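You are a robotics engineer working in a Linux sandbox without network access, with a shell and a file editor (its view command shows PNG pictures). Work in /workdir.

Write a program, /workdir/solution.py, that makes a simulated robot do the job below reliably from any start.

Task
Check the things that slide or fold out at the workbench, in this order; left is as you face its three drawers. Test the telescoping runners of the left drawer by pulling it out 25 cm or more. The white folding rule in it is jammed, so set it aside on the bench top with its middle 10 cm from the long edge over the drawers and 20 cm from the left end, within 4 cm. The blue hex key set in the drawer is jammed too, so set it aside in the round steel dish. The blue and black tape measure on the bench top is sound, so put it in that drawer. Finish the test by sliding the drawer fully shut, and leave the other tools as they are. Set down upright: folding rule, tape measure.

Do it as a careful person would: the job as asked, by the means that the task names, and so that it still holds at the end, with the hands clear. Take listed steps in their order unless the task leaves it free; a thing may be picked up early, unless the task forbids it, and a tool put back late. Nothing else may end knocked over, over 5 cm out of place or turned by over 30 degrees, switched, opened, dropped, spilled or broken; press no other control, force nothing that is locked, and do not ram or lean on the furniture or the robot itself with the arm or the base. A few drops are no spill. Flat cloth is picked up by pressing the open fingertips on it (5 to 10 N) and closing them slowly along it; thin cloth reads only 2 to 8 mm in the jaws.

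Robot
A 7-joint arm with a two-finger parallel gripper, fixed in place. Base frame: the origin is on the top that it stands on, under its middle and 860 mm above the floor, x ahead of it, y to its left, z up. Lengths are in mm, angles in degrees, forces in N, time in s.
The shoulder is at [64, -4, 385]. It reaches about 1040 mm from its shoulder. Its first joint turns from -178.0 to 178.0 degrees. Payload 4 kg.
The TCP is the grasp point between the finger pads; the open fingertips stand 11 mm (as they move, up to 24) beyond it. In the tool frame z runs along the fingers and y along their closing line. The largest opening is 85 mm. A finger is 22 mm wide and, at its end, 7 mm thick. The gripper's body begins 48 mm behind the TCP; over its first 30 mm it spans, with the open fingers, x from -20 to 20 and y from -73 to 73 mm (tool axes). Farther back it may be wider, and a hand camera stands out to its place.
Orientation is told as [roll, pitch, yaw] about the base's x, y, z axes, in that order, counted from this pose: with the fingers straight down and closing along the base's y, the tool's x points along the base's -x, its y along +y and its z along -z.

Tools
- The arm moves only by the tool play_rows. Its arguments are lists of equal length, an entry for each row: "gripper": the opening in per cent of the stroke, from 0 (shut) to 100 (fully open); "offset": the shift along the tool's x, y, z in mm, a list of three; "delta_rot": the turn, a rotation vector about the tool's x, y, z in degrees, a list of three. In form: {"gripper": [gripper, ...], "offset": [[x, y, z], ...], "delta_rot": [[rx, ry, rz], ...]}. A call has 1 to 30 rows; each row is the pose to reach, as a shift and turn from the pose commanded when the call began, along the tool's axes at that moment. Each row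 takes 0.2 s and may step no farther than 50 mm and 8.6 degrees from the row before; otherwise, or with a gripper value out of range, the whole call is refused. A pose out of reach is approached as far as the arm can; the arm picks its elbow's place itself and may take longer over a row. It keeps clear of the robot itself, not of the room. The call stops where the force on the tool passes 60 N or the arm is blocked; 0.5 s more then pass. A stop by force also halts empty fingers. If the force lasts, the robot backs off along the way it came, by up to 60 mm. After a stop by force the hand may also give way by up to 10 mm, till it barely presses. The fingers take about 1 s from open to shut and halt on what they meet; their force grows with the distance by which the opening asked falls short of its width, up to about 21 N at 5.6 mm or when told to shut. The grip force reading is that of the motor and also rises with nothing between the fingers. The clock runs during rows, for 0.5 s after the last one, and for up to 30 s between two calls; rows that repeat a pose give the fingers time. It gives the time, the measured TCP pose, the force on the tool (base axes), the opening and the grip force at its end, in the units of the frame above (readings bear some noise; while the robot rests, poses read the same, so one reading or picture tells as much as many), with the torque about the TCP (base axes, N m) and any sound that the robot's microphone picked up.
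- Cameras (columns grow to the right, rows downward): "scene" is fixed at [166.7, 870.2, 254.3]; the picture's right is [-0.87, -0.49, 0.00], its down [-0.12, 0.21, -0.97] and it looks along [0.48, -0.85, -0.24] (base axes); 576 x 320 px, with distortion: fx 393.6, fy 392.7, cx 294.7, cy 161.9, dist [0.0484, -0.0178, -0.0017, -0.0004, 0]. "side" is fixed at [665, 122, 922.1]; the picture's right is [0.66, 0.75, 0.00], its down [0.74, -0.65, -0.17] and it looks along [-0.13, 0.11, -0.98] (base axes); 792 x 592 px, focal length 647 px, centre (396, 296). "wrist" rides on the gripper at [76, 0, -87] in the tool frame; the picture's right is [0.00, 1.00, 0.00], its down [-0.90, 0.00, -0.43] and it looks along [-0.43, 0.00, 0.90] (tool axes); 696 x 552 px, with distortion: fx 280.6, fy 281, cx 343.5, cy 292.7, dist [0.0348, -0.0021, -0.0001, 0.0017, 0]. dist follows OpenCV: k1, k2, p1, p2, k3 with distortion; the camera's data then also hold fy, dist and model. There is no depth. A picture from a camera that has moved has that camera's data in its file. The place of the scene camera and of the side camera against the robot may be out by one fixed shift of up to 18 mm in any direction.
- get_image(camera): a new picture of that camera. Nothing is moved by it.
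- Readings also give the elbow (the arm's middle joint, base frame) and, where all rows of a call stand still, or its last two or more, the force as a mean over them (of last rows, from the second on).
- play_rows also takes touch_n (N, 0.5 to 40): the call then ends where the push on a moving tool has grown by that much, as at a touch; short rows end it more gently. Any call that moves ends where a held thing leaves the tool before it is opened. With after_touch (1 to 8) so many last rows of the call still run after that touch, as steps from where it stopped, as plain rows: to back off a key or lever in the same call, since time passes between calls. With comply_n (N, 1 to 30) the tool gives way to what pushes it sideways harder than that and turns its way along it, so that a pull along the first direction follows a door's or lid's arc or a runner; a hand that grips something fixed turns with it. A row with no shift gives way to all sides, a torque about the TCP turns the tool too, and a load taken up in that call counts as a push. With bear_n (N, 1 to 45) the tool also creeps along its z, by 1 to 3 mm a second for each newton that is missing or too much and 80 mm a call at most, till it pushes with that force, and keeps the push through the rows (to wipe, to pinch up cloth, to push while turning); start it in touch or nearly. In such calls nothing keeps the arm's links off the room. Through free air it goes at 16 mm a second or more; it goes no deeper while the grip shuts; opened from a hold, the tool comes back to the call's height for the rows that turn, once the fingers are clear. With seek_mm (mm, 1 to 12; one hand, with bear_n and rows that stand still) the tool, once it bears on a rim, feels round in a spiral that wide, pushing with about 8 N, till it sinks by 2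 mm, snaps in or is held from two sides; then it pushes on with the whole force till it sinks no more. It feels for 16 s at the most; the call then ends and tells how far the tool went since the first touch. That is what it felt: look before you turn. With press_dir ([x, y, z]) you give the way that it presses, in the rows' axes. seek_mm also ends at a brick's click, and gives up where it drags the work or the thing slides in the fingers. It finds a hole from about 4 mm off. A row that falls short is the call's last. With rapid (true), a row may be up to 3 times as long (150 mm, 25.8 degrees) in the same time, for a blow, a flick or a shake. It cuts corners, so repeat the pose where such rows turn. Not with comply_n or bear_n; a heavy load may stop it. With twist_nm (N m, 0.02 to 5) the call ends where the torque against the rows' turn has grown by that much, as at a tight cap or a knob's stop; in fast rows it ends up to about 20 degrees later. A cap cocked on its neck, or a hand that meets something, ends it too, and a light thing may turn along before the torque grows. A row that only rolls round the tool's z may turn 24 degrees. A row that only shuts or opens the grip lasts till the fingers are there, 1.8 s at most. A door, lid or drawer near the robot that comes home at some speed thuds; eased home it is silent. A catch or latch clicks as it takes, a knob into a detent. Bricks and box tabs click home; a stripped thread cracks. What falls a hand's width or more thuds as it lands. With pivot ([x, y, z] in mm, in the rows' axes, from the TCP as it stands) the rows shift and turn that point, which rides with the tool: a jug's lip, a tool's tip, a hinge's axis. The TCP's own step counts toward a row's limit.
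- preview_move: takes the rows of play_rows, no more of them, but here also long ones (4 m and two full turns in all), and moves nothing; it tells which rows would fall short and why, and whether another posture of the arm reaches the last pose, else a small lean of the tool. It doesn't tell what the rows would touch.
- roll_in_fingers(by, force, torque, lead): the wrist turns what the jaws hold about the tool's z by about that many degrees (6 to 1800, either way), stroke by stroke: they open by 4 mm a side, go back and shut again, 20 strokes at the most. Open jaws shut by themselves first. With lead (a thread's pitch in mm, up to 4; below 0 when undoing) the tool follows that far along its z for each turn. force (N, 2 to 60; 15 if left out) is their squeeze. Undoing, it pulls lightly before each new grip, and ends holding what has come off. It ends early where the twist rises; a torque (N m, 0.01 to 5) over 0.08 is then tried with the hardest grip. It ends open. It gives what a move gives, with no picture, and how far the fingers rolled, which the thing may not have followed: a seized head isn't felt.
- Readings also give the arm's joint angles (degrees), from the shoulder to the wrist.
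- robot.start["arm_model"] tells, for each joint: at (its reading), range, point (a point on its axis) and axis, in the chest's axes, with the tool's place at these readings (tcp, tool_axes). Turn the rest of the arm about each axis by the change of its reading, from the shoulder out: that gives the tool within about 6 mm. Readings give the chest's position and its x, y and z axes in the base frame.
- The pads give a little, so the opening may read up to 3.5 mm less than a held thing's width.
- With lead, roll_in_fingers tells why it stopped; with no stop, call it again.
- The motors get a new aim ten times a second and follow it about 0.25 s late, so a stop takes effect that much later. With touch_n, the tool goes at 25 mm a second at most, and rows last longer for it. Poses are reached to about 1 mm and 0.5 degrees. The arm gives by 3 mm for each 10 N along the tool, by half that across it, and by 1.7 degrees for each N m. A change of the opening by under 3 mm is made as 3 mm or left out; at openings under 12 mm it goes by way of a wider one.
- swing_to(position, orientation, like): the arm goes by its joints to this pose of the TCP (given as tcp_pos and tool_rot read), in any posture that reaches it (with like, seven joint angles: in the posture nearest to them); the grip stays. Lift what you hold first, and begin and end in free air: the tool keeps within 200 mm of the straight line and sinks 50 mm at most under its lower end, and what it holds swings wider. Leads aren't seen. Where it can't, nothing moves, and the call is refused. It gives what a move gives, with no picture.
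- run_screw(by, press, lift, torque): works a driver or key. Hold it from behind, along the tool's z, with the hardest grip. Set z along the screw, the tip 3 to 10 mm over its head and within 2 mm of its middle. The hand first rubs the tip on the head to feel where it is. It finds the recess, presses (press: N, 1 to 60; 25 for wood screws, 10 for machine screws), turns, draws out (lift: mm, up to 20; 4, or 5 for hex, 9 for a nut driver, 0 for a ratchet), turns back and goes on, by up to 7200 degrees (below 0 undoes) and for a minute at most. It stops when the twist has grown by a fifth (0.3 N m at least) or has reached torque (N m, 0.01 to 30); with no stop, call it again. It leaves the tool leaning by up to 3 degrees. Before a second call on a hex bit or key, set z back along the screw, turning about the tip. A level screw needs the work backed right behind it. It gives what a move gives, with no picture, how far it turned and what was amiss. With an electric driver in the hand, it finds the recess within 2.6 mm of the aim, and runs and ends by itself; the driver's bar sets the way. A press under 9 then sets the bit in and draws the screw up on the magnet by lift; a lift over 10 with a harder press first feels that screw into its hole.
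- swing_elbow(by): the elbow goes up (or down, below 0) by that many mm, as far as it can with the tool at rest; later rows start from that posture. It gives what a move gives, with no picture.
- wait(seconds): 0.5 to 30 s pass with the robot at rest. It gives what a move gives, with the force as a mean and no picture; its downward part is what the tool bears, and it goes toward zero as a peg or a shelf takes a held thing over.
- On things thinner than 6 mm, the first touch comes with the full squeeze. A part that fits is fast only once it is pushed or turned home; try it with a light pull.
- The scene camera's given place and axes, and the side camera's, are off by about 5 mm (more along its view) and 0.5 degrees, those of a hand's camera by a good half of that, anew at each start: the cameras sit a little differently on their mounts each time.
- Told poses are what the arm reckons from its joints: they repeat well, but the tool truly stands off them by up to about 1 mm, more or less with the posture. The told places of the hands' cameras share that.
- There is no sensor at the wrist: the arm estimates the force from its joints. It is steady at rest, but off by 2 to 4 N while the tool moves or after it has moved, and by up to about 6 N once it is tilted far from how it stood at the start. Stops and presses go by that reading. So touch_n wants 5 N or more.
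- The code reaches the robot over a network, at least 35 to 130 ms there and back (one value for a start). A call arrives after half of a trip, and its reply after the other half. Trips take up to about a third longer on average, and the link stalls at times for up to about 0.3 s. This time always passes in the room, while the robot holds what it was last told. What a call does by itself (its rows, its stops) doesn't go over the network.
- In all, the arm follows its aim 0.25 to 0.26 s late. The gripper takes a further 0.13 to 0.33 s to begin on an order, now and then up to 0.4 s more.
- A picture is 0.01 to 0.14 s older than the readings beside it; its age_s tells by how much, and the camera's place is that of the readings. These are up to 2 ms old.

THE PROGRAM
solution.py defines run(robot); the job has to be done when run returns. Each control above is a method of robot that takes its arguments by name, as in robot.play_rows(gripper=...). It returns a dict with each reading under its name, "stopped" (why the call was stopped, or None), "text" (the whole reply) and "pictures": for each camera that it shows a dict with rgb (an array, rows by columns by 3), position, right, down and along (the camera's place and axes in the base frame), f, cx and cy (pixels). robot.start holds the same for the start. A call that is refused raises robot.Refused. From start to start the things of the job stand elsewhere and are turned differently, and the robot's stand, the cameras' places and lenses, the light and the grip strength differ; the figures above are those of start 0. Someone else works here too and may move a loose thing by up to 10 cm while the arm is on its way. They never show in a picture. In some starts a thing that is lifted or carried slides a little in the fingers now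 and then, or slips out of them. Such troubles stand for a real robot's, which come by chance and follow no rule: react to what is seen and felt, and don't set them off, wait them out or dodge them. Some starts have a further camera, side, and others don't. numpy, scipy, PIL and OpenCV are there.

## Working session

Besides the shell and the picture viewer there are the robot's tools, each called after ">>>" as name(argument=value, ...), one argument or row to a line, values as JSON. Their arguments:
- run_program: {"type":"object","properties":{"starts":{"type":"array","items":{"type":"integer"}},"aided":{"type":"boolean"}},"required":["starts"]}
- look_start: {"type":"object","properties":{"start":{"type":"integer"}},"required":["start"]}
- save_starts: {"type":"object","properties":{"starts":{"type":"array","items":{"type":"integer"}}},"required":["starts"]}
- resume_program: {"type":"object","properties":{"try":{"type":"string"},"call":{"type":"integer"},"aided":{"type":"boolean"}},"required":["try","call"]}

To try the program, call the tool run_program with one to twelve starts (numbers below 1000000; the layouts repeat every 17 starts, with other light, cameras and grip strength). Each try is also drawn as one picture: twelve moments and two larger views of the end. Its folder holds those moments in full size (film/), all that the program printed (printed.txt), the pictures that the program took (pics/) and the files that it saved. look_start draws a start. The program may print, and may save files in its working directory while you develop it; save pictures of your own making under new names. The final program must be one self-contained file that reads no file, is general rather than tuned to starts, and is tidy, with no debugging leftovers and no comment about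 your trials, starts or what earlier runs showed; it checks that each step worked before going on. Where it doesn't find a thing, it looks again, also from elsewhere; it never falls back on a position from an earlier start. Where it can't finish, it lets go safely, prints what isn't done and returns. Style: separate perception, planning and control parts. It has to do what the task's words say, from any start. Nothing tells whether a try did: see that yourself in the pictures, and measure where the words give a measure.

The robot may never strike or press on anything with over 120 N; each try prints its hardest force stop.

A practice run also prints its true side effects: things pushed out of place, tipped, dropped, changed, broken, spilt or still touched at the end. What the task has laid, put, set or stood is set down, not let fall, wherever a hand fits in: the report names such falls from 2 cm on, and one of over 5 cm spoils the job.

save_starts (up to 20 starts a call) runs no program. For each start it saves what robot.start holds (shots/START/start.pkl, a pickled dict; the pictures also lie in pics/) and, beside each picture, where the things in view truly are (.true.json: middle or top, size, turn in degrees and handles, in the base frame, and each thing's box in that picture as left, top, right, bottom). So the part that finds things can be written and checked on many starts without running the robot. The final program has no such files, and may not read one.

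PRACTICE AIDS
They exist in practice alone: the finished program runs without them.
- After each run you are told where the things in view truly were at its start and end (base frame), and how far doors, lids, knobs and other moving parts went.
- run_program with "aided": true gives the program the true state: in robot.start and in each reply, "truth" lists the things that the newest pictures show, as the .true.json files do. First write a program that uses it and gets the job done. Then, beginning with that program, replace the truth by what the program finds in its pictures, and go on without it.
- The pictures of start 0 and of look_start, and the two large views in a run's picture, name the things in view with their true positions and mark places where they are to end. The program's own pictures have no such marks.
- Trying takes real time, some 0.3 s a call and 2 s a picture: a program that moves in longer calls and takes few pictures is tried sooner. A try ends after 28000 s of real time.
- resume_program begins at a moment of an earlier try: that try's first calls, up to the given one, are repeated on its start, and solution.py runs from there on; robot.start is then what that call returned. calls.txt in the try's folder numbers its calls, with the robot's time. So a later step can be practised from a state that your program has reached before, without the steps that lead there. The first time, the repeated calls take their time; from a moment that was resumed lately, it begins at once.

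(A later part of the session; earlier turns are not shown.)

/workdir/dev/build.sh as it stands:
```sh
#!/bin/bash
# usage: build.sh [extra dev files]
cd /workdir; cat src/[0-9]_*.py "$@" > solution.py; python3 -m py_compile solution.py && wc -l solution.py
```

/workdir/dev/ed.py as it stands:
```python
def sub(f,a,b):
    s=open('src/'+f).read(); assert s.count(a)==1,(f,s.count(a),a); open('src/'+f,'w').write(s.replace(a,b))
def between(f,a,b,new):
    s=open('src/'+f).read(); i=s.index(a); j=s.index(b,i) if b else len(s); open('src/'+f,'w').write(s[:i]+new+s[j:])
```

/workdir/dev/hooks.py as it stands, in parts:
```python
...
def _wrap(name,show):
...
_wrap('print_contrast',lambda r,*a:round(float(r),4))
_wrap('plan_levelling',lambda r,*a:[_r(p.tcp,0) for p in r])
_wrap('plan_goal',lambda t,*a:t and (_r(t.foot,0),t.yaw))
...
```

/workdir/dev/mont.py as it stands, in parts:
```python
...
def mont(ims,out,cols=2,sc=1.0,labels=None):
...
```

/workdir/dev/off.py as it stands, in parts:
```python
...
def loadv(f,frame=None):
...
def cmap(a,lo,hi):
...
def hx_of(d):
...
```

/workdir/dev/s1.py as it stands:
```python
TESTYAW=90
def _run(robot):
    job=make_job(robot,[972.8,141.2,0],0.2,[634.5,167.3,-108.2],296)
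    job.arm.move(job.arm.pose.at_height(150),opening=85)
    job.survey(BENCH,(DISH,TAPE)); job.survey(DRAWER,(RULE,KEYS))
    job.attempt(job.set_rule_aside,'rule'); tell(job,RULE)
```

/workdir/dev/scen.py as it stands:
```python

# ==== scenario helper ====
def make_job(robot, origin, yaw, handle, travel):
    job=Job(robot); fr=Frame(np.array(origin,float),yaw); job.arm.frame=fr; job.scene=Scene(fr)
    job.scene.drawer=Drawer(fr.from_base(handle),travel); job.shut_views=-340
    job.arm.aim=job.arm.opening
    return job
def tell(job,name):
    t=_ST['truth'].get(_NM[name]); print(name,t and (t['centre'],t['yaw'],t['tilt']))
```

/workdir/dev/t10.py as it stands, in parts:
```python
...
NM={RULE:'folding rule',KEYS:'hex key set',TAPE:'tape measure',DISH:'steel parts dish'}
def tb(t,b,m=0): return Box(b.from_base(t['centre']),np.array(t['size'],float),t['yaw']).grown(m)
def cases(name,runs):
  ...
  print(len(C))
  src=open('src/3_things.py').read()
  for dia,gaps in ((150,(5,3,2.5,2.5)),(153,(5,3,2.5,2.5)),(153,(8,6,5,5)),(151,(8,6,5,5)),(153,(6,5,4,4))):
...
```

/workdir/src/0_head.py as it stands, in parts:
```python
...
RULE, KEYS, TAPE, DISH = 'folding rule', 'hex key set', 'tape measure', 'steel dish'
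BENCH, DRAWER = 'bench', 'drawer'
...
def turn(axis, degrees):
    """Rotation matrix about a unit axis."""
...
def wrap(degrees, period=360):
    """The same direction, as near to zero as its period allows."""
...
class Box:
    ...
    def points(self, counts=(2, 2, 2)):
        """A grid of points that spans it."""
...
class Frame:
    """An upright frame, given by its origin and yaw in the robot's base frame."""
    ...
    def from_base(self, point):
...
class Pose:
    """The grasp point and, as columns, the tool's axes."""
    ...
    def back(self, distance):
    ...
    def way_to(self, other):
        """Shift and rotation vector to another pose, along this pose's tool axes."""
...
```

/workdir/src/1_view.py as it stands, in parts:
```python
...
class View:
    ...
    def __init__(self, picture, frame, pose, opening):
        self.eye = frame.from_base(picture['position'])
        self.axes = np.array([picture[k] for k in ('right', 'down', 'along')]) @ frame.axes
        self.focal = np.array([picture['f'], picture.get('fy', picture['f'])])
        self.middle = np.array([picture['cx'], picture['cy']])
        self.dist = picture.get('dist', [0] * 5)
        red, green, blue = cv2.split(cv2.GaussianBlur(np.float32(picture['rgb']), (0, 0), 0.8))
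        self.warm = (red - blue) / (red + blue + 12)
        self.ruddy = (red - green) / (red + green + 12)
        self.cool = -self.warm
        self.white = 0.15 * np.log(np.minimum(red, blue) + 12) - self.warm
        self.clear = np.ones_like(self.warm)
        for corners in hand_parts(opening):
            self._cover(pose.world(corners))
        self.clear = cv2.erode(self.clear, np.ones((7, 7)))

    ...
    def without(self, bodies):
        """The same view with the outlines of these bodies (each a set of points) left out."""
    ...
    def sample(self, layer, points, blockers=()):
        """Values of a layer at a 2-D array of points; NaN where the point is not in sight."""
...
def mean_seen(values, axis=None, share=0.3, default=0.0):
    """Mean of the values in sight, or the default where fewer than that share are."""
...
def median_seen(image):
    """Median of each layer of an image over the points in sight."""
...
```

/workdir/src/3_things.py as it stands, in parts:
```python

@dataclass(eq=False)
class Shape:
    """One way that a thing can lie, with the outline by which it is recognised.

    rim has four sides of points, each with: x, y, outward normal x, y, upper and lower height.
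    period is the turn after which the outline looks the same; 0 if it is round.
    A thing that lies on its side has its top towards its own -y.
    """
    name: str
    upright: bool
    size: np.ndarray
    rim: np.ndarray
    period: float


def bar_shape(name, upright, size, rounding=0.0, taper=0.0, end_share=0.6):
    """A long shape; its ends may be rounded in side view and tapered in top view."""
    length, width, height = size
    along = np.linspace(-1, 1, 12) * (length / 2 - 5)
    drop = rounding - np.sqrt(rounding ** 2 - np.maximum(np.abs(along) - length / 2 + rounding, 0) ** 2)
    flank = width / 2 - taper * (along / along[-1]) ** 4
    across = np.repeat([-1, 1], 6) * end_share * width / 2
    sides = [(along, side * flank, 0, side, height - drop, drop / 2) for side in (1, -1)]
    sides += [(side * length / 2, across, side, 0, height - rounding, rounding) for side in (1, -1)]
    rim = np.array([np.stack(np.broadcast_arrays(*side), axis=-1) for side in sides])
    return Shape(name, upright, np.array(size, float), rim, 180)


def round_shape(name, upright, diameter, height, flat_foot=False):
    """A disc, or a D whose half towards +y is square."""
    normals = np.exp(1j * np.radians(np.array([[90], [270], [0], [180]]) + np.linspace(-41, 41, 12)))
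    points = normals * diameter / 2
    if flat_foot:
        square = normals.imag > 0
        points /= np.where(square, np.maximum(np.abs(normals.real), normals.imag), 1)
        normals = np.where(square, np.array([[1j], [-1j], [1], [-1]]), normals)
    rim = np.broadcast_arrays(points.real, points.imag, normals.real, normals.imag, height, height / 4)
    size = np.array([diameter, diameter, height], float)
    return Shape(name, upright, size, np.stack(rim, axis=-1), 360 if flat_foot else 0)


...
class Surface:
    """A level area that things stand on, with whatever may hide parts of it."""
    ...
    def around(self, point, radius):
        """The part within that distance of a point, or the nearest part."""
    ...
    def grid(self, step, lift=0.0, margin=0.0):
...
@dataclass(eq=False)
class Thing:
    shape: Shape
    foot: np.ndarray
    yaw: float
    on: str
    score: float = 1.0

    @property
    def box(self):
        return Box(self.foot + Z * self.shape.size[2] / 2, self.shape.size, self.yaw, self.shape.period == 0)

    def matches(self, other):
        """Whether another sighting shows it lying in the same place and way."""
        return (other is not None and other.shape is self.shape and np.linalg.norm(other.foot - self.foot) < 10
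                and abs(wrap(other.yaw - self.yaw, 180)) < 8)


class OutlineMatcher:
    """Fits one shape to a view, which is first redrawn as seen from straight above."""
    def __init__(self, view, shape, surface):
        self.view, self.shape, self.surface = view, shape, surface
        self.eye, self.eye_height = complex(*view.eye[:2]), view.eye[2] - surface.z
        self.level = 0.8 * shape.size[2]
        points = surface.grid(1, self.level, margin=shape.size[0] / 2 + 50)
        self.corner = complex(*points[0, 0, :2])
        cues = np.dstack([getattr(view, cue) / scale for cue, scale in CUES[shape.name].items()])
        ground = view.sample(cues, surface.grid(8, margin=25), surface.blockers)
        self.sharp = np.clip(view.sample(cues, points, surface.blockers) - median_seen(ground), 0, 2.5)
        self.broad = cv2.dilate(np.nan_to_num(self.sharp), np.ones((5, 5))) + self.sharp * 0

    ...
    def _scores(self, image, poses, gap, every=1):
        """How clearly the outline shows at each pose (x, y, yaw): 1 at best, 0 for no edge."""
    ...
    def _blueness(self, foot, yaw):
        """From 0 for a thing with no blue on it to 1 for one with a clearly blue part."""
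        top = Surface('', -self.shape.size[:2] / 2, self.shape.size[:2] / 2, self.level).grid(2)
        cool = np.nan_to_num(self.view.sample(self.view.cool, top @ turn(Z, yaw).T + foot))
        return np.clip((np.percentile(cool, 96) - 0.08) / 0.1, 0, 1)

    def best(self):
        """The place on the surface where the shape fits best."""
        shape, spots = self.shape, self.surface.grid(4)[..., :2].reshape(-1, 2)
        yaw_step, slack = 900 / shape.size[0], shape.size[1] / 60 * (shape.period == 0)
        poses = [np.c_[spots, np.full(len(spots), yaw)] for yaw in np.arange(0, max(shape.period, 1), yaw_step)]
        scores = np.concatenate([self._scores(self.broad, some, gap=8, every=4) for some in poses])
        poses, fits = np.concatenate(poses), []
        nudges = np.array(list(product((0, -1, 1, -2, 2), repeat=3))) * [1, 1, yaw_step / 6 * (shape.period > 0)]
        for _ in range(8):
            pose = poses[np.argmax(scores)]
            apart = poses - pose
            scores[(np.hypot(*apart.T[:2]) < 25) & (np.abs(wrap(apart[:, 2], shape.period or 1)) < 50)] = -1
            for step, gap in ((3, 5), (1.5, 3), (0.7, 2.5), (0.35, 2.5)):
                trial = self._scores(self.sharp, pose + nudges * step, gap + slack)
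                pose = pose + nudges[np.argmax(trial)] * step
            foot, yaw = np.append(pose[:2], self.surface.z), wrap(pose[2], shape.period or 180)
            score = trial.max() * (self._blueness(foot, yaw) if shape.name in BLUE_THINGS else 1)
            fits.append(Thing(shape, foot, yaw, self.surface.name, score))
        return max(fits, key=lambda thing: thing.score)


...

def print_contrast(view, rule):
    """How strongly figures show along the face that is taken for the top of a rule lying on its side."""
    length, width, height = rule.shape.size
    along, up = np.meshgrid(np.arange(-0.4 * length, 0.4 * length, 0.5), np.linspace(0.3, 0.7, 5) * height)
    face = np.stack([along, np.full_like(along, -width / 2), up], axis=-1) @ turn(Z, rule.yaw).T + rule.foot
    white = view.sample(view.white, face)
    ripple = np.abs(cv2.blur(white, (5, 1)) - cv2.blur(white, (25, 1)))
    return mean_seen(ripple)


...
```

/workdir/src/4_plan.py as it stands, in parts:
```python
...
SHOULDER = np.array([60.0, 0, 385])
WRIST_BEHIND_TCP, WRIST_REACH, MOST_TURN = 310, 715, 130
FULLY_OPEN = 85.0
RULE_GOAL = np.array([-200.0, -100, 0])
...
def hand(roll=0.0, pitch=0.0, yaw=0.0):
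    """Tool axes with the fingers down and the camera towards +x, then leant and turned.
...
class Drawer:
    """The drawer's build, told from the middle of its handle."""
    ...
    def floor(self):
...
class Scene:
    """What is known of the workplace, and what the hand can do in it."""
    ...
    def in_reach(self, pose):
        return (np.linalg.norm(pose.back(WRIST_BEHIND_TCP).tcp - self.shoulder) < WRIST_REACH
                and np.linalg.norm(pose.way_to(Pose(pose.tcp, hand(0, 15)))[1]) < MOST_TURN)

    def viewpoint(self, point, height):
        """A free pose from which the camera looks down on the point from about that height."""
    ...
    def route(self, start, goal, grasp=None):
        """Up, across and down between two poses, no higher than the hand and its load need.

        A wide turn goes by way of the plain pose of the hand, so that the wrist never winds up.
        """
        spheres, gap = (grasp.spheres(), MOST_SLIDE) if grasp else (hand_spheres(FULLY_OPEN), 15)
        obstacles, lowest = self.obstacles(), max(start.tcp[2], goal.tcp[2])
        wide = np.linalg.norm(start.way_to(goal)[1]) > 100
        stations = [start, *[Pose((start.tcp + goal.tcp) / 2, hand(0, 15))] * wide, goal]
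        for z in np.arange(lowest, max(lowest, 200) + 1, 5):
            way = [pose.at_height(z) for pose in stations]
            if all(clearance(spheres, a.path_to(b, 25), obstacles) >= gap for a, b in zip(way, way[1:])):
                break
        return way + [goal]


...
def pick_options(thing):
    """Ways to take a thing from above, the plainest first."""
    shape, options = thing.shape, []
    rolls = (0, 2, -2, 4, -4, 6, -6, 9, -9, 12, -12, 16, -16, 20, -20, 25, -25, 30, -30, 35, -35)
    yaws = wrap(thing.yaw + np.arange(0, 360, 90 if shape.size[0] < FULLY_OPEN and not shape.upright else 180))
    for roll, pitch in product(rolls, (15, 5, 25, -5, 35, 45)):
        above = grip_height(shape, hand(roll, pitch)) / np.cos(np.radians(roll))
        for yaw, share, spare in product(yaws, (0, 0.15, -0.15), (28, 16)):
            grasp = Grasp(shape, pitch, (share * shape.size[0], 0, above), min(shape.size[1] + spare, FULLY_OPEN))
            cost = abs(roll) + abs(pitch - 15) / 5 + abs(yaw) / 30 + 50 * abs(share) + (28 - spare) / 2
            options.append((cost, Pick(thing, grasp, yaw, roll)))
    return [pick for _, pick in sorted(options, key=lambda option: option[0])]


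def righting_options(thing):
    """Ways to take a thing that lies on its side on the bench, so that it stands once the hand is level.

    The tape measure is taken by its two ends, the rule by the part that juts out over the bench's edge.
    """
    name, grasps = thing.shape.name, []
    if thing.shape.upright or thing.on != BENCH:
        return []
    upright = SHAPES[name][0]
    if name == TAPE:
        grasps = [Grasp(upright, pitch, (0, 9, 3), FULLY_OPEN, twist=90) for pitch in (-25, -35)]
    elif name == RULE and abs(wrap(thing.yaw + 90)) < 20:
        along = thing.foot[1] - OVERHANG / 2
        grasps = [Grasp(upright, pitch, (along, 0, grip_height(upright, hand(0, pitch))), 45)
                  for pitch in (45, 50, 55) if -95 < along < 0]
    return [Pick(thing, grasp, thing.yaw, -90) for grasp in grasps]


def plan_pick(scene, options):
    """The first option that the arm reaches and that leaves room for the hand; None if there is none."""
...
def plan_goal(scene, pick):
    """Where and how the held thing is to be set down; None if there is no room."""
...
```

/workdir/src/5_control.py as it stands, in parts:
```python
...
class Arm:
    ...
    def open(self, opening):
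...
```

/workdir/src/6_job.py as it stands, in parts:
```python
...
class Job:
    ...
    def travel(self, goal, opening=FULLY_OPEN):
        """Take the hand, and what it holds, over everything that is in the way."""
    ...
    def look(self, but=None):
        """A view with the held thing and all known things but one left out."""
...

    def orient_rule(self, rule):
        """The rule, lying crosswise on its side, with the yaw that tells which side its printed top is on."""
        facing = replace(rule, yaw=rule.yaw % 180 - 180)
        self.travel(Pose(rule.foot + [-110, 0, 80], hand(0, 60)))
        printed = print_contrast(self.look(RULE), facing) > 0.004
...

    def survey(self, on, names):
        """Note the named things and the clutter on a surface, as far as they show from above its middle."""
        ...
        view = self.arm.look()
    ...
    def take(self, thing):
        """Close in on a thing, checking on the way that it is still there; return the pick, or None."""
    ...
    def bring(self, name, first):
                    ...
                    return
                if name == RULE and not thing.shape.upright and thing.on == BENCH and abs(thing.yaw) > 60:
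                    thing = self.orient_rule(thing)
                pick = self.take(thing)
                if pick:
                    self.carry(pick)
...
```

```bash
cd /workdir && python3 - <<'E'
exec(open('dev/ed.py').read())
between('3_things.py','@dataclass(eq=False)\nclass Shape','@dataclass(eq=False)\nclass Surface','''@dataclass(eq=False)
class Shape:
    """One way that a thing can lie, with the outline by which it is recognised.

    cues are the colour measures in which it stands out from wood, and by about how much.
    rim has four sides of points, each with: x, y, outward normal x, y, upper and lower height.
    """
    name: str
    upright: bool
    cues: dict
    size: np.ndarray
    rim: np.ndarray
    round: bool = False
    weight: float = 1.0


def bar_shape(name, upright, cues, size, rounding=0.0, taper=0.0, end_share=0.6):
    """A long shape; its ends may be rounded in side view and tapered in top view."""
    length, width, height = size
    along = np.linspace(-1, 1, 12) * (length / 2 - 5)
    drop = rounding - np.sqrt(rounding ** 2 - np.maximum(np.abs(along) - length / 2 + rounding, 0) ** 2)
    flank = width / 2 - taper * (along / along[-1]) ** 4
    across = np.repeat([-1, 1], 6) * end_share * width / 2
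    sides = [(along, side * flank, 0, side, height - drop, drop / 2) for side in (1, -1)]
    sides += [(side * length / 2, across, side, 0, height - rounding, rounding) for side in (1, -1)]
    rim = np.array([np.stack(np.broadcast_arrays(*side), axis=-1) for side in sides])
    return Shape(name, upright, cues, np.array(size, float), rim)


def disc_shape(name, upright, cues, size, diameter, lower, weight=1.0):
    """A shape that is known by a disc on its top."""
    angles = np.radians(np.array([[90], [270], [0], [180]]) + np.linspace(-41, 41, 12))
    cos, sin = np.cos(angles), np.sin(angles)
    rim = np.stack(np.broadcast_arrays(diameter / 2 * cos, diameter / 2 * sin, cos, sin, size[2], lower), axis=-1)
    return Shape(name, upright, cues, np.array(size, float), rim, True, weight)


WHITE, GREY, STEEL, BLUE = {'white': 0.15, 'cool': 0.05}, {'cool': 0.07}, {'cool': 0.08}, {'cool': 0.15}
SHAPES = {
    RULE: [bar_shape(RULE, True, WHITE, (235, 17, 34)), bar_shape(RULE, False, WHITE, (235, 34, 17))],
    KEYS: [bar_shape(KEYS, True, BLUE, (105, 37, 28), rounding=14, end_share=0.86),
           bar_shape(KEYS, False, BLUE, (105, 29, 36), end_share=0.3)],
    TAPE: [bar_shape(TAPE, True, GREY, (70, 37, 66), rounding=30, taper=2.5),
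           disc_shape(TAPE, False, {'cool': 0.2}, (68, 68, 31), diameter=53, lower=31, weight=1.2)],
    DISH: [disc_shape(DISH, True, STEEL, (151, 151, 42), diameter=151, lower=10)],
}
BLUE_THINGS = (KEYS, TAPE)


''')
sub('3_things.py','class Thing:\n','class Thing:\n    """A thing at its place.  If it lies on its side and that is known, its top is towards its own -y."""\n')
sub('3_things.py',"self.shape.period == 0)","self.shape.name == DISH)")
sub('3_things.py',"and abs(wrap(other.yaw - self.yaw, 180)) < 8","and (self.shape.round or abs(wrap(other.yaw - self.yaw, 180)) < 8)")
sub('3_things.py',"CUES[shape.name].items()","shape.cues.items()")
between('3_things.py','        shape, spots = self.shape','        return max(fits','''        shape, spots = self.shape, self.surface.grid(4)[..., :2].reshape(-1, 2)
        yaw_step, slack = (180, shape.size[0] / 60) if shape.round else (900 / shape.size[0], 0)
        poses = [np.c_[spots, np.full(len(spots), yaw)] for yaw in np.arange(0, 180, yaw_step)]
        scores = np.concatenate([self._scores(self.broad, some, gap=8, every=4) for some in poses])
        poses, fits = np.concatenate(poses), []
        nudges = np.array(list(product((0, -1, 1, -2, 2), repeat=3))) * [1, 1, yaw_step % 180 / 6]
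        for _ in range(8):
            pose = poses[np.argmax(scores)]
            apart = poses - pose
            scores[(np.hypot(*apart.T[:2]) < 25) & (np.abs(wrap(apart[:, 2], 180)) < 50)] = -1
            for step, gap in ((3, 5), (1.5, 3), (0.7, 2.5), (0.35, 2.5)):
                trial = self._scores(self.sharp, pose + nudges * step, gap + slack)
                pose = pose + nudges[np.argmax(trial)] * step
            foot, yaw = np.append(pose[:2], self.surface.z), wrap(pose[2], 180)
            score = trial.max() * shape.weight * (self._blueness(foot, yaw) if shape.name in BLUE_THINGS else 1)
            fits.append(Thing(shape, foot, yaw, self.surface.name, score))
''')
sub('3_things.py','def print_contrast(','''def tape_yaw(view, tape):
    """The yaw of a tape measure on its side, from the two square corners at its foot."""
    angles = np.arange(0, 360, 3)
    rays = np.array([turn(Z, angle) @ X for angle in angles])
    ring = view.sample(view.cool, tape.foot + Z * 26 + np.arange(37, 43)[:, None, None] * rays)
    ring = np.nan_to_num(np.clip(mean_seen(ring, axis=0, default=np.nan) - median_seen(ring), -0.05, 0.15))
    corners = sum(np.exp(-(wrap(angles - angles[:, None] - corner) / 10) ** 2) for corner in (45, 135))
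    return wrap(angles[np.argmax(corners @ ring)])


def print_contrast(''')
sub('4_plan.py',"90 if shape.size[0] < FULLY_OPEN and not shape.upright else 180","90 if shape.round else 180")
E
cat > dev/t12.py <<'E'
exec(open('dev/t10.py').read().split("if __name__")[0])
S=Surface(BENCH, np.array([-720.0, -350]), np.array([-10.0, -10]), 0.0)
up=[]
for d,pic,b in cases(TAPE,sorted(glob.glob('runs/00[89]_*'))):
    v=loadv(f'{d}/{pic}.png',b); t=v.truth.get(NM[TAPE])
    if not t: continue
    c=b.from_base(t['centre']); v=v.without([tb(v.truth[NM[n]],b,5).points() for n in (RULE,DISH,KEYS) if NM[n] in v.truth])
    s=S if c[2]>0 else Drawer(b.from_base([hx_of(d),167,-109]),297).floor()
    up.append((d[9:]+pic,v,c,s.around(c,80)))
for f in ['014_start24/v03','014_start24/v04','014_start24/v05','014_start28/v03','014_start28/v04','014_start28/v05','012_start27/v01','012_start27/v02']:
    b=Frame(np.array([970,140,0.])); v=loadv('runs/'+f+'.png',b); c=b.from_base(v.truth['tape measure']['centre'])
    T=[OutlineMatcher(v,sh,S.around(c,80)).best() for sh in SHAPES[TAPE]]
    print('  ',f,[(round(float(t.score),2),round(t.yaw),(t.foot-c)[:2].round().tolist()) for t in T],tape_yaw(v,T[1]))
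r=np.array([[a.score,np.linalg.norm((a.foot-c)[:2]),f.score,abs(a.yaw)] for n,v,c,s in up for a,f in [[OutlineMatcher(v,sh,s).best() for sh in SHAPES[TAPE]]]])
print('   upright: score',np.sort(r[:,0])[:5].round(2),'err',np.sort(r[:,1])[-4:].round(1),'margin',np.sort(r[:,0]-r[:,2])[:8].round(2),[up[i][0] for i in np.argsort(r[:,0]-r[:,2])[:8]],'yaw',np.sort(r[:,3])[-5:].round())
E
python3 dev/t12.py
```

```text
   014_start24/v03 [(0.65, 3, [3.0, -15.0]), (0.88, 0, [6.0, -1.0])] 90.0
   014_start24/v04 [(0.53, 57, [7.0, -6.0]), (0.87, 0, [6.0, 1.0])] 78.0
   014_start24/v05 [(0.59, -16, [-35.0, -52.0]), (0.69, 0, [7.0, -0.0])] 111.0
   014_start28/v03 [(0.48, 15, [2.0, -2.0]), (1.12, 0, [2.0, 0.0])] 0.0
   014_start28/v04 [(0.68, -2, [-8.0, 14.0]), (1.15, 0, [-0.0, -1.0])] 0.0
   014_start28/v05 [(0.77, 85, [-15.0, -5.0]), (1.08, 0, [-1.0, 1.0])] 90.0
   012_start27/v01 [(0.81, 55, [-13.0, 13.0]), (1.16, 0, [1.0, -2.0])] 78.0
   012_start27/v02 [(0.62, -26, [-10.0, -0.0]), (1.16, 0, [1.0, -6.0])] -3.0
   upright: score [0.68 0.73 0.73 0.74 0.74] err [5.3 5.6 5.7 5.8] margin [-0.11 -0.02 -0.02 -0.01 -0.    0.    0.01  0.01] ['start30v03', 'start32v03', 'start21v03', 'start22v17', 'start32v19', 'start27v03', 'start26v03', 'start27v16'] yaw [5. 6. 6. 6. 6.]
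```

```bash
cd /workdir && python3 - <<'E'
exec(open('dev/ed.py').read())
sub('1_view.py',"        self.white =","        self.blue = np.maximum(self.cool - 0.08, 0)\n        self.white =")
sub('3_things.py',"""WHITE, GREY, STEEL, BLUE = {'white': 0.15, 'cool': 0.05}, {'cool': 0.07}, {'cool': 0.08}, {'cool': 0.15}
""","""WHITE, GREY, STEEL, BRIGHT = {'white': 0.15, 'cool': 0.05}, {'cool': 0.07}, {'cool': 0.08}, {'cool': 0.15}
""")
s=open('src/3_things.py').read().replace(", BLUE, (",", BRIGHT, (").replace("{'cool': 0.2}","{'blue': 0.05}"); open('src/3_things.py','w').write(s)
sub('3_things.py','''        cool = np.nan_to_num(self.view.sample(self.view.cool, top @ turn(Z, yaw).T + foot))
        return np.clip((np.percentile(cool, 96) - 0.08) / 0.1, 0, 1)''','''        blue = np.nan_to_num(self.view.sample(self.view.blue, top @ turn(Z, yaw).T + foot))
        return min(np.percentile(blue, 96) / 0.1, 1)''')
sub('3_things.py','''np.arange(37, 43)[:, None, None] * rays)
    ring = np.nan_to_num(np.clip(mean_seen(ring, axis=0, default=np.nan) - median_seen(ring), -0.05, 0.15))''','''np.arange(37, 42)[:, None, None] * rays)
    ring = np.nan_to_num(np.clip(ring.min(axis=0) - median_seen(ring), 0, 0.1))''')
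E
python3 dev/t12.py
cat > dev/t13.py <<'E'
exec(open('dev/off.py').read())
ims=[]
for f in ['014_start24/v03','014_start28/v04','014_start28/v05','012_start27/v01','012_start27/v02']:
    b=Frame(np.array([970,140,0.])); v=loadv('runs/'+f+'.png',b); c=b.from_base(v.truth['tape measure']['centre'])
    t=OutlineMatcher(v,SHAPES[TAPE][1],Surface(BENCH,c[:2]-50,c[:2]+50,0.)).best()
    rays=np.array([turn(Z,a)@X for a in np.arange(0,360,1)])
    ims.append(cv2.resize(cmap(v.sample(v.cool,t.foot+Z*26+np.arange(20,55,.5)[:,None,None]*rays),-.4,.2),None,fx=2,fy=2))
mont(ims,'view/a.png',1,1)
E
python3 dev/t13.py
```

```text
   014_start24/v03 [(0.65, 3, [3.0, -15.0]), (0.94, 0, [6.0, -2.0])] 87.0
   014_start24/v04 [(0.53, 57, [7.0, -6.0]), (0.87, 0, [6.0, 1.0])] 171.0
   014_start24/v05 [(0.59, -16, [-35.0, -52.0]), (0.84, 0, [8.0, -1.0])] 129.0
   014_start28/v03 [(0.48, 15, [2.0, -2.0]), (1.18, 0, [2.0, 0.0])] 3.0
   014_start28/v04 [(0.68, -2, [-8.0, 14.0]), (1.18, 0, [-1.0, -1.0])] 0.0
   014_start28/v05 [(0.77, 85, [-15.0, -5.0]), (1.18, 0, [-2.0, 1.0])] 90.0
   012_start27/v01 [(0.81, 55, [-13.0, 13.0]), (1.18, 0, [1.0, -2.0])] -3.0
   012_start27/v02 [(0.62, -26, [-10.0, -0.0]), (1.18, 0, [1.0, -4.0])] -3.0
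   upright: score [0.68 0.73 0.73 0.74 0.74] err [5.3 5.6 5.7 5.8] margin [0.06 0.07 0.13 0.14 0.15 0.16 0.18 0.19] ['start25v16', 'start25v03', 'start29v16', 'start24v16', 'start32v19', 'start30v31', 'start25v15', 'start29v03'] yaw [5. 6. 6. 6. 6.]
```

View /workdir/view/a.png

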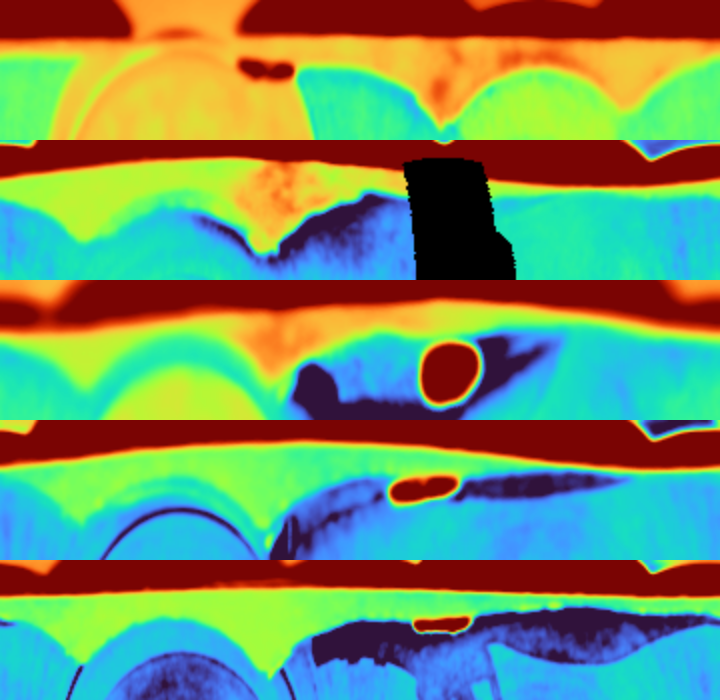

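```bash
cd /workdir && python3 - <<'E'
exec(open('dev/ed.py').read())
sub('3_things.py',"{'blue': 0.05}","{'blue': 0.1}")
sub('3_things.py',"yaw_step, slack = (180, shape.size[0] / 60) if shape.round else (900 / shape.size[0], 0)","yaw_step, slack = 180 if shape.round else 900 / shape.size[0], 2.5 if shape.name == DISH else 0")
sub('3_things.py','''    ring = view.sample(view.cool, tape.foot + Z * 26 + np.arange(37, 42)[:, None, None] * rays)
''','''    grey = np.where(view.blue > 0.15, -1, view.cool)
    ring = view.sample(grey, tape.foot + Z * 26 + np.arange(37, 42)[:, None, None] * rays)
''')
sub('4_plan.py',"    if name == TAPE:\n        grasps","    if name == TAPE and thing.foot[1] < -38:\n        grasps")
between('6_job.py','    def orient_rule','    def survey','''    def orient(self, thing):
        """A thing on its side, with the yaw that tells where its top is, if that can be seen."""
        if thing.shape.name == TAPE:
            self.travel(self.scene.viewpoint(thing.foot, 220))
            return replace(thing, yaw=tape_yaw(self.look(TAPE), thing))
        if thing.shape.name == RULE and thing.on == BENCH and abs(thing.yaw) > 60:
            self.travel(Pose(thing.foot + [-110, 0, 80], hand(0, 60)))
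            facing = replace(thing, yaw=thing.yaw % 180 - 180)
            return facing if print_contrast(self.look(RULE), facing) > 0.004 else replace(thing, yaw=facing.yaw + 180)
        return thing

''')
sub('6_job.py','''                if name == RULE and not thing.shape.upright and thing.on == BENCH and abs(thing.yaw) > 60:
                    thing = self.orient_rule(thing)
                pick = self.take(thing)
''','''                pick = self.take(thing if thing.shape.upright else self.orient(thing))
''')
s=open('dev/hooks.py').read()
s=s.replace("_wrap('plan_levelling'","_wrap('tape_yaw',lambda r,*a:r)\n_wrap('plan_levelling'")
open('dev/hooks.py','w').write(s)
E
python3 dev/t12.py; sed -i '/^TESTYAW/d' dev/s1.py; dev/build.sh dev/hooks.py dev/scen.py dev/s1.py
cat > dev/hi.sh <<'E'
#!/bin/bash
# high-level log
grep -E "^  |^MOVED|left the tool|heard|close_on|stopped" runs/$1/log.txt | grep -v -E "land>feel|find_clutter|plan_levelling" | sed -E -e 's/q\[[^]]*\]//' -e 's/, /,/g' -e 's/np.float64//g' -e 's/\.0\b//g' -e "s/'//g" -e 's/^([0-9.]+) [^ ]*>([a-z_]+>[a-z_]+) /\1 \2 /' -e 's/: the force on the tool changed.*/ TOUCH/' -e 's/ \[[0-9.]+s\]$//' -e 's/find_thing //' | cut -c1-140 | tail -n +${2:-1}
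E
chmod +x dev/hi.sh
```

```text
   014_start24/v03 [(0.65, 3, [3.0, -15.0]), (0.91, 0, [7.0, -2.0])] 87.0
   014_start24/v04 [(0.53, 57, [7.0, -6.0]), (0.86, 0, [6.0, 1.0])] 165.0
   014_start24/v05 [(0.59, -16, [-35.0, -52.0]), (0.75, 0, [7.0, -0.0])] 174.0
   014_start28/v03 [(0.48, 15, [2.0, -2.0]), (1.14, 0, [2.0, -0.0])] 3.0
   014_start28/v04 [(0.68, -2, [-8.0, 14.0]), (1.18, 0, [-2.0, -0.0])] 0.0
   014_start28/v05 [(0.77, 85, [-15.0, -5.0]), (1.11, 0, [-2.0, 0.0])] -3.0
   012_start27/v01 [(0.81, 55, [-13.0, 13.0]), (1.18, 0, [1.0, -3.0])] -3.0
   012_start27/v02 [(0.62, -26, [-10.0, -0.0]), (1.17, 0, [1.0, -4.0])] -3.0
   upright: score [0.68 0.73 0.73 0.74 0.74] err [5.3 5.6 5.7 5.8] margin [0.23 0.26 0.3  0.34 0.35 0.35 0.36 0.37] ['start25v16', 'start32v19', 'start25v03', 'start24v16', 'start30v31', 'start29v16', 'start25v15', 'start32v03'] yaw [5. 6. 6. 6. 6.]
1253 solution.py
```

>>> resume_program(
  try="009_start30",
  call=48,
  aided=true,
)

```text
start 30: the program crashed; ended at 85 s after 1 calls; force stops 0; side effects: folding rule tipped; folding rule was dropped, not set down; folding rule was let fall 6 cm into its place; picture: runs/015_start30/film.png
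truly, at the start (base frame, mm): left bench drawer middle [630.0, -66.0, -130.0], slid to 0.0 (shut 0.0, open 330.0); steel parts dish middle [520.0, 0.0, 21.0], turned 180.0 degrees; tape measure middle [680.0, -80.0, 33.0], turned 180.0 degrees; short perch rail middle [260.0, -185.0, 19.0], turned -179.0 degrees
truly, at the end (base frame, mm): left bench drawer middle [630.0, 234.0, -130.0], slid to 300.6 (shut 0.0, open 330.0); folding rule middle [698.0, 321.0, -152.0], turned -178.0 degrees; hex key set middle [500.0, 335.0, -147.0], turned 180.0 degrees; steel parts dish middle [520.0, 0.0, 21.0], turned 180.0 degrees; tape measure middle [680.0, -80.0, 33.0], turned 180.0 degrees; left drawer of the workbench top [630.0, 245.0, -161.0], turned 180.0 degrees; pliers middle [719.0, 228.0, -153.0], turned 180.0 degrees
truly, parts that move: left bench drawer slides from 0 (shut) to 330 (open) mm: 0 at the start, 0 to 300.6 on the way, 300.6 at the end
slips 0 pics 0 []
Traceback (most recent call last):
  File "solution.py", line 1236, in run
    try: _run(_Spy(robot))
         ~~~~^^^^^^^^^^^^^
  File "solution.py", line 1252, in _run
    job.survey(BENCH,(DISH,TAPE)); job.survey(DRAWER,(RULE,KEYS))
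    ~~~~~~~~~~^^^^^^^^^^^^^^^^^^^
  File "solution.py", line 965, in survey
    self.travel(self.scene.viewpoint(surface.middle, 360))
    ~~~~~~~~~~~^^^^^^^^^^^^^^^^^^^^^^^^^^^^^^^^^^^^^^^^^^^
  File "solution.py", line 907, in travel
    *way, goal = self.scene.route(self.arm.pose, goal, self.grasp)
                 ~~~~~~~~~~~~~~~~^^^^^^^^^^^^^^^^^^^^^^^^^^^^^^^^^
  File "solution.py", line 621, in route
    stations = [start, *[Pose((start.tcp + goal.tcp) / 2, hand(0, 15))] * wide, goal]
                        ~~~~~~~~~~~~~~~~~~~~~~~~~~~~~~~~~~~~~~~~~~~~~~~~^~~~~~
TypeError: can't multiply sequence by non-int of type 'numpy.bool'
```

```bash
cd /workdir && python3 - <<'E'
exec(open('dev/ed.py').read())
sub('4_plan.py','''        wide = np.linalg.norm(start.way_to(goal)[1]) > 100
        stations = [start, *[Pose((start.tcp + goal.tcp) / 2, hand(0, 15))] * wide, goal]
''','''        stations = [start, goal]
        if np.linalg.norm(start.way_to(goal)[1]) > 100:
            stations.insert(1, Pose((start.tcp + goal.tcp) / 2, hand(0, 15)))
''')
E
dev/build.sh dev/hooks.py dev/scen.py dev/s1.py
```

```text
1254 solution.py
```

>>> resume_program(
  try="009_start30",
  call=48,
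  aided=true,
)

```text
start 30: the program ran to its end; ended at 120 s after 24 calls; force stops 0; side effects: folding rule tipped; picture: runs/016_start30/film.png
truly, at the start (base frame, mm): left bench drawer middle [630.0, -66.0, -130.0], slid to 0.0 (shut 0.0, open 330.0); steel parts dish middle [520.0, 0.0, 21.0], turned 180.0 degrees; tape measure middle [680.0, -80.0, 33.0], turned 180.0 degrees; short perch rail middle [260.0, -185.0, 19.0], turned -179.0 degrees
truly, at the end (base frame, mm): left bench drawer middle [630.0, 234.0, -130.0], slid to 300.6 (shut 0.0, open 330.0); folding rule middle [699.0, 322.0, -152.0], turned -178.0 degrees; hex key set middle [500.0, 335.0, -147.0], turned 180.0 degrees; steel parts dish middle [520.0, 0.0, 21.0], turned 180.0 degrees; tape measure middle [680.0, -80.0, 33.0], turned 180.0 degrees; left drawer of the workbench top [630.0, 245.0, -161.0], turned 180.0 degrees; pliers middle [719.0, 228.0, -153.0], turned 180.0 degrees
truly, parts that move: left bench drawer slides from 0 (shut) to 330 (open) mm: 0 at the start, 0 to 300.6 on the way, 300.6 at the end; drill chuck turns from 0 (shut) to 360 (open) degrees: 0 at the start, 0 to 0 on the way, 0 at the end; drill trigger slides from 0 (shut) to 8 (open) mm: -0 at the start, -0 to -0 on the way, -0 at the end; right nail slides from 0 (shut) to 24 (open) mm: 0 at the start, 0 to 0 on the way, 0 at the end; left nail slides from 0 (shut) to 24 (open) mm: 0 at the start, 0 to 0 on the way, 0 at the end
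Not done: rule (there is no room to set the folding rule down).
folding rule ([699.0, 322.0, -152.0], -178.0, 90)
slips 0 pics 4 []
```

```bash
cd /workdir && dev/hi.sh 016_start30 5
```

```text
  folding rule on drawer up=False [700,322,-152] yaw 2 score 0.97 true ([698,321,-152],-178,90) ERR 3
  plan_pick None
  plan_pick {roll: 0,yaw: 2,pitch: 15,off: [0,0,23],op: (62)}
  folding rule on drawer up=False [700,322,-152] yaw 2 score 0.87 true ([698,321,-152],-178,90) ERR 2
110 close_on>open [700.2,322,-128.3] [0,14.9,-178.2] F[3.2,1.4,1.3] op 34   
  plan_goal None
```

```bash
cd /workdir && cat > dev/t14.py <<'E'
exec(open('dev/off.py').read())
for hx in (580,630,680):
  fr=Frame(np.array([hx+340,140,0.])); sc=Scene(fr); sc.drawer=Drawer(np.array([-340,27,-108.]),297)
  sc.things={DISH:Thing(SHAPES[DISH][0],np.array([-450,-140,0.]),0,BENCH),TAPE:Thing(SHAPES[TAPE][0],np.array([-290,-220,0.]),0,BENCH)}
  for name,yaw in ((RULE,-90),(TAPE,180)):
    if name==TAPE: sc.things.pop(TAPE); sc.things[RULE]=Thing(SHAPES[RULE][0],RULE_GOAL,0,BENCH)
    ok=[]
    for x in range(-700,-100,20):
        th=Thing(SHAPES[name][1],np.array([x,-45.5,0]),yaw,BENCH); o=righting_options(th); p=plan_pick(sc,o)
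        if p: ok.append((x,p.grasp.pitch,plan_goal(sc,p) is not None))
    print(hx,name,[round(np.linalg.norm(q.pose.way_to(Pose(q.pose.tcp,hand(0,15)))[1])) for q in o],ok[:1],ok[-6:])
    for y0 in (0,90,-90,180):
        th=Thing(SHAPES[name][1],np.array([-300,170,-160.]),y0,DRAWER); p=plan_pick(sc,pick_options(th)); g=p and plan_goal(sc,p)
        print('    ',y0,p and p.yaw,g and (g.foot,g.yaw))
E
python3 dev/t14.py
```

```text
580 folding rule [139, 142, 145] [] []
     0 0.0 None
     90 90.0 None
     -90 90.0 None
     180 0.0 None
580 tape measure [100, 97] [(-700, -25, True)] [(-440, -25, True), (-420, -25, True), (-400, -25, True), (-380, -35, True), (-360, -35, True), (-340, -35, True)]
     0 0.0 (array([-360. ,  -45.5,    0. ]), np.float64(-100.0))
     90 0.0 (array([-340. ,  -45.5,    0. ]), np.float64(90.0))
     -90 0.0 (array([-340. ,  -45.5,    0. ]), np.float64(-90.0))
     180 0.0 (array([-340. ,  -45.5,    0. ]), np.float64(0.0))
630 folding rule [139, 142, 145] [] []
     0 0.0 None
     90 90.0 None
     -90 90.0 None
     180 0.0 None
630 tape measure [100, 97] [(-700, -25, True)] [(-480, -25, True), (-460, -25, True), (-440, -25, True), (-420, -35, True), (-400, -35, True), (-380, -35, True)]
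     0 0.0 (array([-580. ,  -45.5,    0. ]), np.float64(-100.0))
     90 0.0 (array([-600. ,  -45.5,    0. ]), np.float64(90.0))
     -90 0.0 (array([-580. ,  -45.5,    0. ]), np.float64(-90.0))
     180 0.0 (array([-580. ,  -45.5,    0. ]), np.float64(0.0))
680 folding rule [139, 142, 145] [] []
     0 0.0 None
     90 90.0 None
     -90 90.0 None
     180 0.0 None
680 tape measure [100, 97] [(-700, -25, True)] [(-540, -25, True), (-520, -25, True), (-500, -25, True), (-480, -35, True), (-460, -35, True), (-440, -35, True)]
     0 0.0 (array([-580. ,  -45.5,    0. ]), np.float64(-100.0))
     90 0.0 (array([-600. ,  -45.5,    0. ]), np.float64(90.0))
     -90 0.0 (array([-580. ,  -45.5,    0. ]), np.float64(-90.0))
     180 0.0 (array([-580. ,  -45.5,    0. ]), np.float64(0.0))
```

```bash
cd /workdir && python3 - <<'E'
exec(open('dev/ed.py').read())
sub('4_plan.py','''        return (np.linalg.norm(pose.back(WRIST_BEHIND_TCP).tcp - self.shoulder) < WRIST_REACH
                and np.linalg.norm(pose.way_to(Pose(pose.tcp, hand(0, 15)))[1]) < MOST_TURN)
''','''        twist = pose.way_to(Pose(pose.tcp, hand(0, 15)))[1][2]
        return np.linalg.norm(pose.back(WRIST_BEHIND_TCP).tcp - self.shoulder) < WRIST_REACH and abs(twist) < MOST_TWIST
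''')
sub('4_plan.py',"MOST_TURN = 310, 715, 130","MOST_TWIST = 310, 715, 125")
E
python3 dev/t14.py | grep -A4 rule; dev/build.sh dev/hooks.py dev/scen.py dev/s1.py
```

```text
580 folding rule [139, 142, 145] [(-700, 45, True)] [(-280, 45, True), (-260, 45, True), (-240, 45, True), (-220, 45, True), (-200, 45, True), (-180, 45, True)]
     0 0.0 (array([-320. ,  -45.5,    0. ]), np.float64(-90.0))
     90 90.0 (array([-320. ,  -45.5,    0. ]), np.float64(-90.0))
     -90 90.0 (array([-320. ,  -45.5,    0. ]), np.float64(90.0))
     180 0.0 (array([-320. ,  -45.5,    0. ]), np.float64(90.0))
--
630 folding rule [139, 142, 145] [(-700, 45, True)] [(-340, 45, True), (-320, 45, True), (-300, 45, True), (-280, 45, True), (-260, 45, True), (-240, 45, True)]
     0 0.0 (array([-320. ,  -45.5,    0. ]), np.float64(-90.0))
     90 90.0 (array([-320. ,  -45.5,    0. ]), np.float64(-90.0))
     -90 90.0 (array([-320. ,  -45.5,    0. ]), np.float64(90.0))
     180 0.0 (array([-320. ,  -45.5,    0. ]), np.float64(90.0))
--
680 folding rule [139, 142, 145] [(-700, 45, True)] [(-520, 45, True), (-360, 45, True), (-340, 45, True), (-320, 45, True), (-300, 45, True), (-280, 45, True)]
     0 0.0 (array([-320. ,  -45.5,    0. ]), np.float64(-90.0))
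     90 90.0 (array([-320. ,  -45.5,    0. ]), np.float64(-90.0))
     -90 90.0 (array([-320. ,  -45.5,    0. ]), np.float64(90.0))
     180 0.0 (array([-320. ,  -45.5,    0. ]), np.float64(90.0))
1254 solution.py
```

>>> resume_program(
  try="009_start30",
  call=48,
  aided=true,
)

```text
start 30: the program ran to its end; ended at 175 s after 51 calls; force stops 0; side effects: none; picture: runs/017_start30/film.png
truly, at the start (base frame, mm): left bench drawer middle [630.0, -66.0, -130.0], slid to 0.0 (shut 0.0, open 330.0); steel parts dish middle [520.0, 0.0, 21.0], turned 180.0 degrees; tape measure middle [680.0, -80.0, 33.0], turned 180.0 degrees; short perch rail middle [260.0, -185.0, 19.0], turned -179.0 degrees
truly, at the end (base frame, mm): left bench drawer middle [630.0, 234.0, -130.0], slid to 300.6 (shut 0.0, open 330.0); folding rule middle [777.0, 41.0, 17.0], turned -180.0 degrees; hex key set middle [500.0, 335.0, -147.0], turned 180.0 degrees; steel parts dish middle [520.0, 0.0, 21.0], turned 180.0 degrees; tape measure middle [680.0, -80.0, 33.0], turned 180.0 degrees; left drawer of the workbench top [630.0, 245.0, -161.0], turned 180.0 degrees; perch foot with nails middle [760.0, -280.0, 34.0], turned -90.0 degrees; pliers middle [719.0, 228.0, -153.0], turned 180.0 degrees; perch foot with screws middle [890.0, -280.0, 34.0], turned -90.0 degrees; right screw middle [868.0, -362.0, 83.0], slid to 0.0 (shut 0.0, open 28.0); marking pencil middle [481.0, -300.0, 4.0], turned 176.0 degrees
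truly, parts that move: left bench drawer slides from 0 (shut) to 330 (open) mm: 0 at the start, 0 to 300.6 on the way, 300.6 at the end; drill chuck turns from 0 (shut) to 360 (open) degrees: 0 at the start, 0 to 0 on the way, 0 at the end; drill trigger slides from 0 (shut) to 8 (open) mm: -0 at the start, -0 to -0 on the way, -0 at the end; right nail slides from 0 (shut) to 24 (open) mm: 0 at the start, 0 to 0 on the way, 0 at the end; left nail slides from 0 (shut) to 24 (open) mm: 0 at the start, 0 to 0 on the way, 0 at the end; right screw slides from 0 (shut) to 28 (open) mm: 0 at the start, 0 to 0 on the way, 0 at the end
folding rule ([777.0, 41.0, 17.0], -180.0, 0)
slips 0 pics 7 []
```

```bash
cd /workdir && dev/hi.sh 017_start30 9
```

```text
111.8 close_on>open [700.2,321.5,-129.3] [-0.2,15.1,-177.9] F[2.5,0.1,-0.5] op 34   
  plan_goal ([-320,-46,0],(-90))
  folding rule on bench up=False [657,96,8] yaw -90 score 0.95 true ([654,95,9],90,90) ERR 4
  print_contrast 0.0131
  plan_pick {roll: -90,yaw: -90,pitch: 45,off: [-80,0,14],op: 45}
150.6 close_on>open [643.2,176.6,8.5] [-90,0,45.2] F[4.7,0,0.8] op 16.8   
  plan_goal ([-200,-100,0],0)
  folding rule on bench up=True [779,42,17] yaw 0 score 0.96 true ([777,41,17],-180,0) ERR 3
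```

```bash
cd /workdir && for s in 21 22 23 24 31; do echo "== $s"; grep "shut_drawer>slide" runs/009_start$s/log.txt | tail -5 | head -4 | sed -E -e 's/q\[[^]]*\]//' -e 's/, /,/g' -e 's/^([0-9.]+) [^ ]*>([a-z_]+>[a-z_]+) /\1 \2 /' -e 's/: the force on the tool changed[^[]*/ TOUCH/' | cut -c1-220; done
```

```text
== 21
176.4 close_on>open [603.7,302.9,-104.8] [49.5,32.8,-147.1] F[1.0,0.5,-0.2] op 10.1   
178.7 slide_drawer>move [603.6,184.3,-105.3] [55.6,29.6,-143.7] F[1.9,3.3,1.6] op 10.1   
182.5 slide_drawer>feel [603.4,170.3,-105.7] [56.6,28.9,-143.3] F[3.6,-0.6,1.2] op 10.1  stopped in row 15 TOUCH['heard: thud']
183.9 slide_drawer>open [603.6,170.2,-104.4] [57.2,28.8,-143.6] F[2.3,-1.2,0.2] op 38.4   
== 22
186.0 close_on>open [603.2,304.5,-106.5] [49.6,32.5,-147.2] F[-0.3,0.5,0.1] op 9.6   
188.6 slide_drawer>move [603.1,186.1,-106.6] [55.7,29.4,-143.8] F[1.1,5.0,0.1] op 9.6   
192.5 slide_drawer>feel [603.2,170.0,-106.7] [56.1,29.0,-143.6] F[1.4,1.0,0.9] op 9.6  stopped in row 15 TOUCH
193.9 slide_drawer>open [603.6,169.7,-104.8] [57.1,28.8,-144.1] F[-0.2,1.1,1.6] op 38.4   
== 23
180.7 close_on>open [597.5,301.6,-106.6] [49.6,32.8,-147.3] F[-1.2,-3.4,2.4] op 9.6   
183.1 slide_drawer>move [597.2,185.4,-107.3] [55.6,29.6,-143.8] F[-3.5,3.2,0.8] op 9.6   
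187.3 slide_drawer>feel [597.3,168.2,-107.2] [55.6,29.1,-143.9] F[-1.2,-1.5,0.3] op 9.6  stopped in row 16 TOUCH
188.7 slide_drawer>open [597.3,168.3,-107.3] [55.6,29.1,-143.9] F[-0.9,-1.5,0.3] op 38.4   
== 24
194.6 close_on>open [603.5,303.3,-104.6] [49.6,32.3,-147.5] F[-0.2,3.0,1.6] op 10.0   
197.0 slide_drawer>move [603.5,181.1,-105.1] [55.3,29.4,-144.3] F[-1.2,4.9,1.2] op 10.0   
200.4 slide_drawer>feel [603.7,171.0,-105.1] [55.7,29.2,-143.8] F[-1.6,1.7,0.8] op 10.0  stopped in row 14 TOUCH['heard: thud']
201.8 slide_drawer>open [603.7,171.0,-105.2] [55.7,29.2,-143.8] F[-1.4,1.0,1.1] op 38.4   
== 31
195.3 close_on>open [550.7,301.3,-103.9] [49.6,32.9,-147.1] F[-2.2,4.9,0.9] op 10.0   
197.7 slide_drawer>move [550.8,183.2,-105.1] [55.8,29.4,-143.4] F[-2.8,8.2,2.5] op 10.0   
201.2 slide_drawer>feel [550.8,170.8,-104.9] [56.3,29.2,-143.3] F[-2.9,5.6,1.9] op 10.0  stopped in row 14 TOUCH['heard: thud']
202.6 slide_drawer>open [550.8,170.9,-105.0] [56.7,28.9,-143.6] F[-2.1,4.4,1.3] op 38.3   
```

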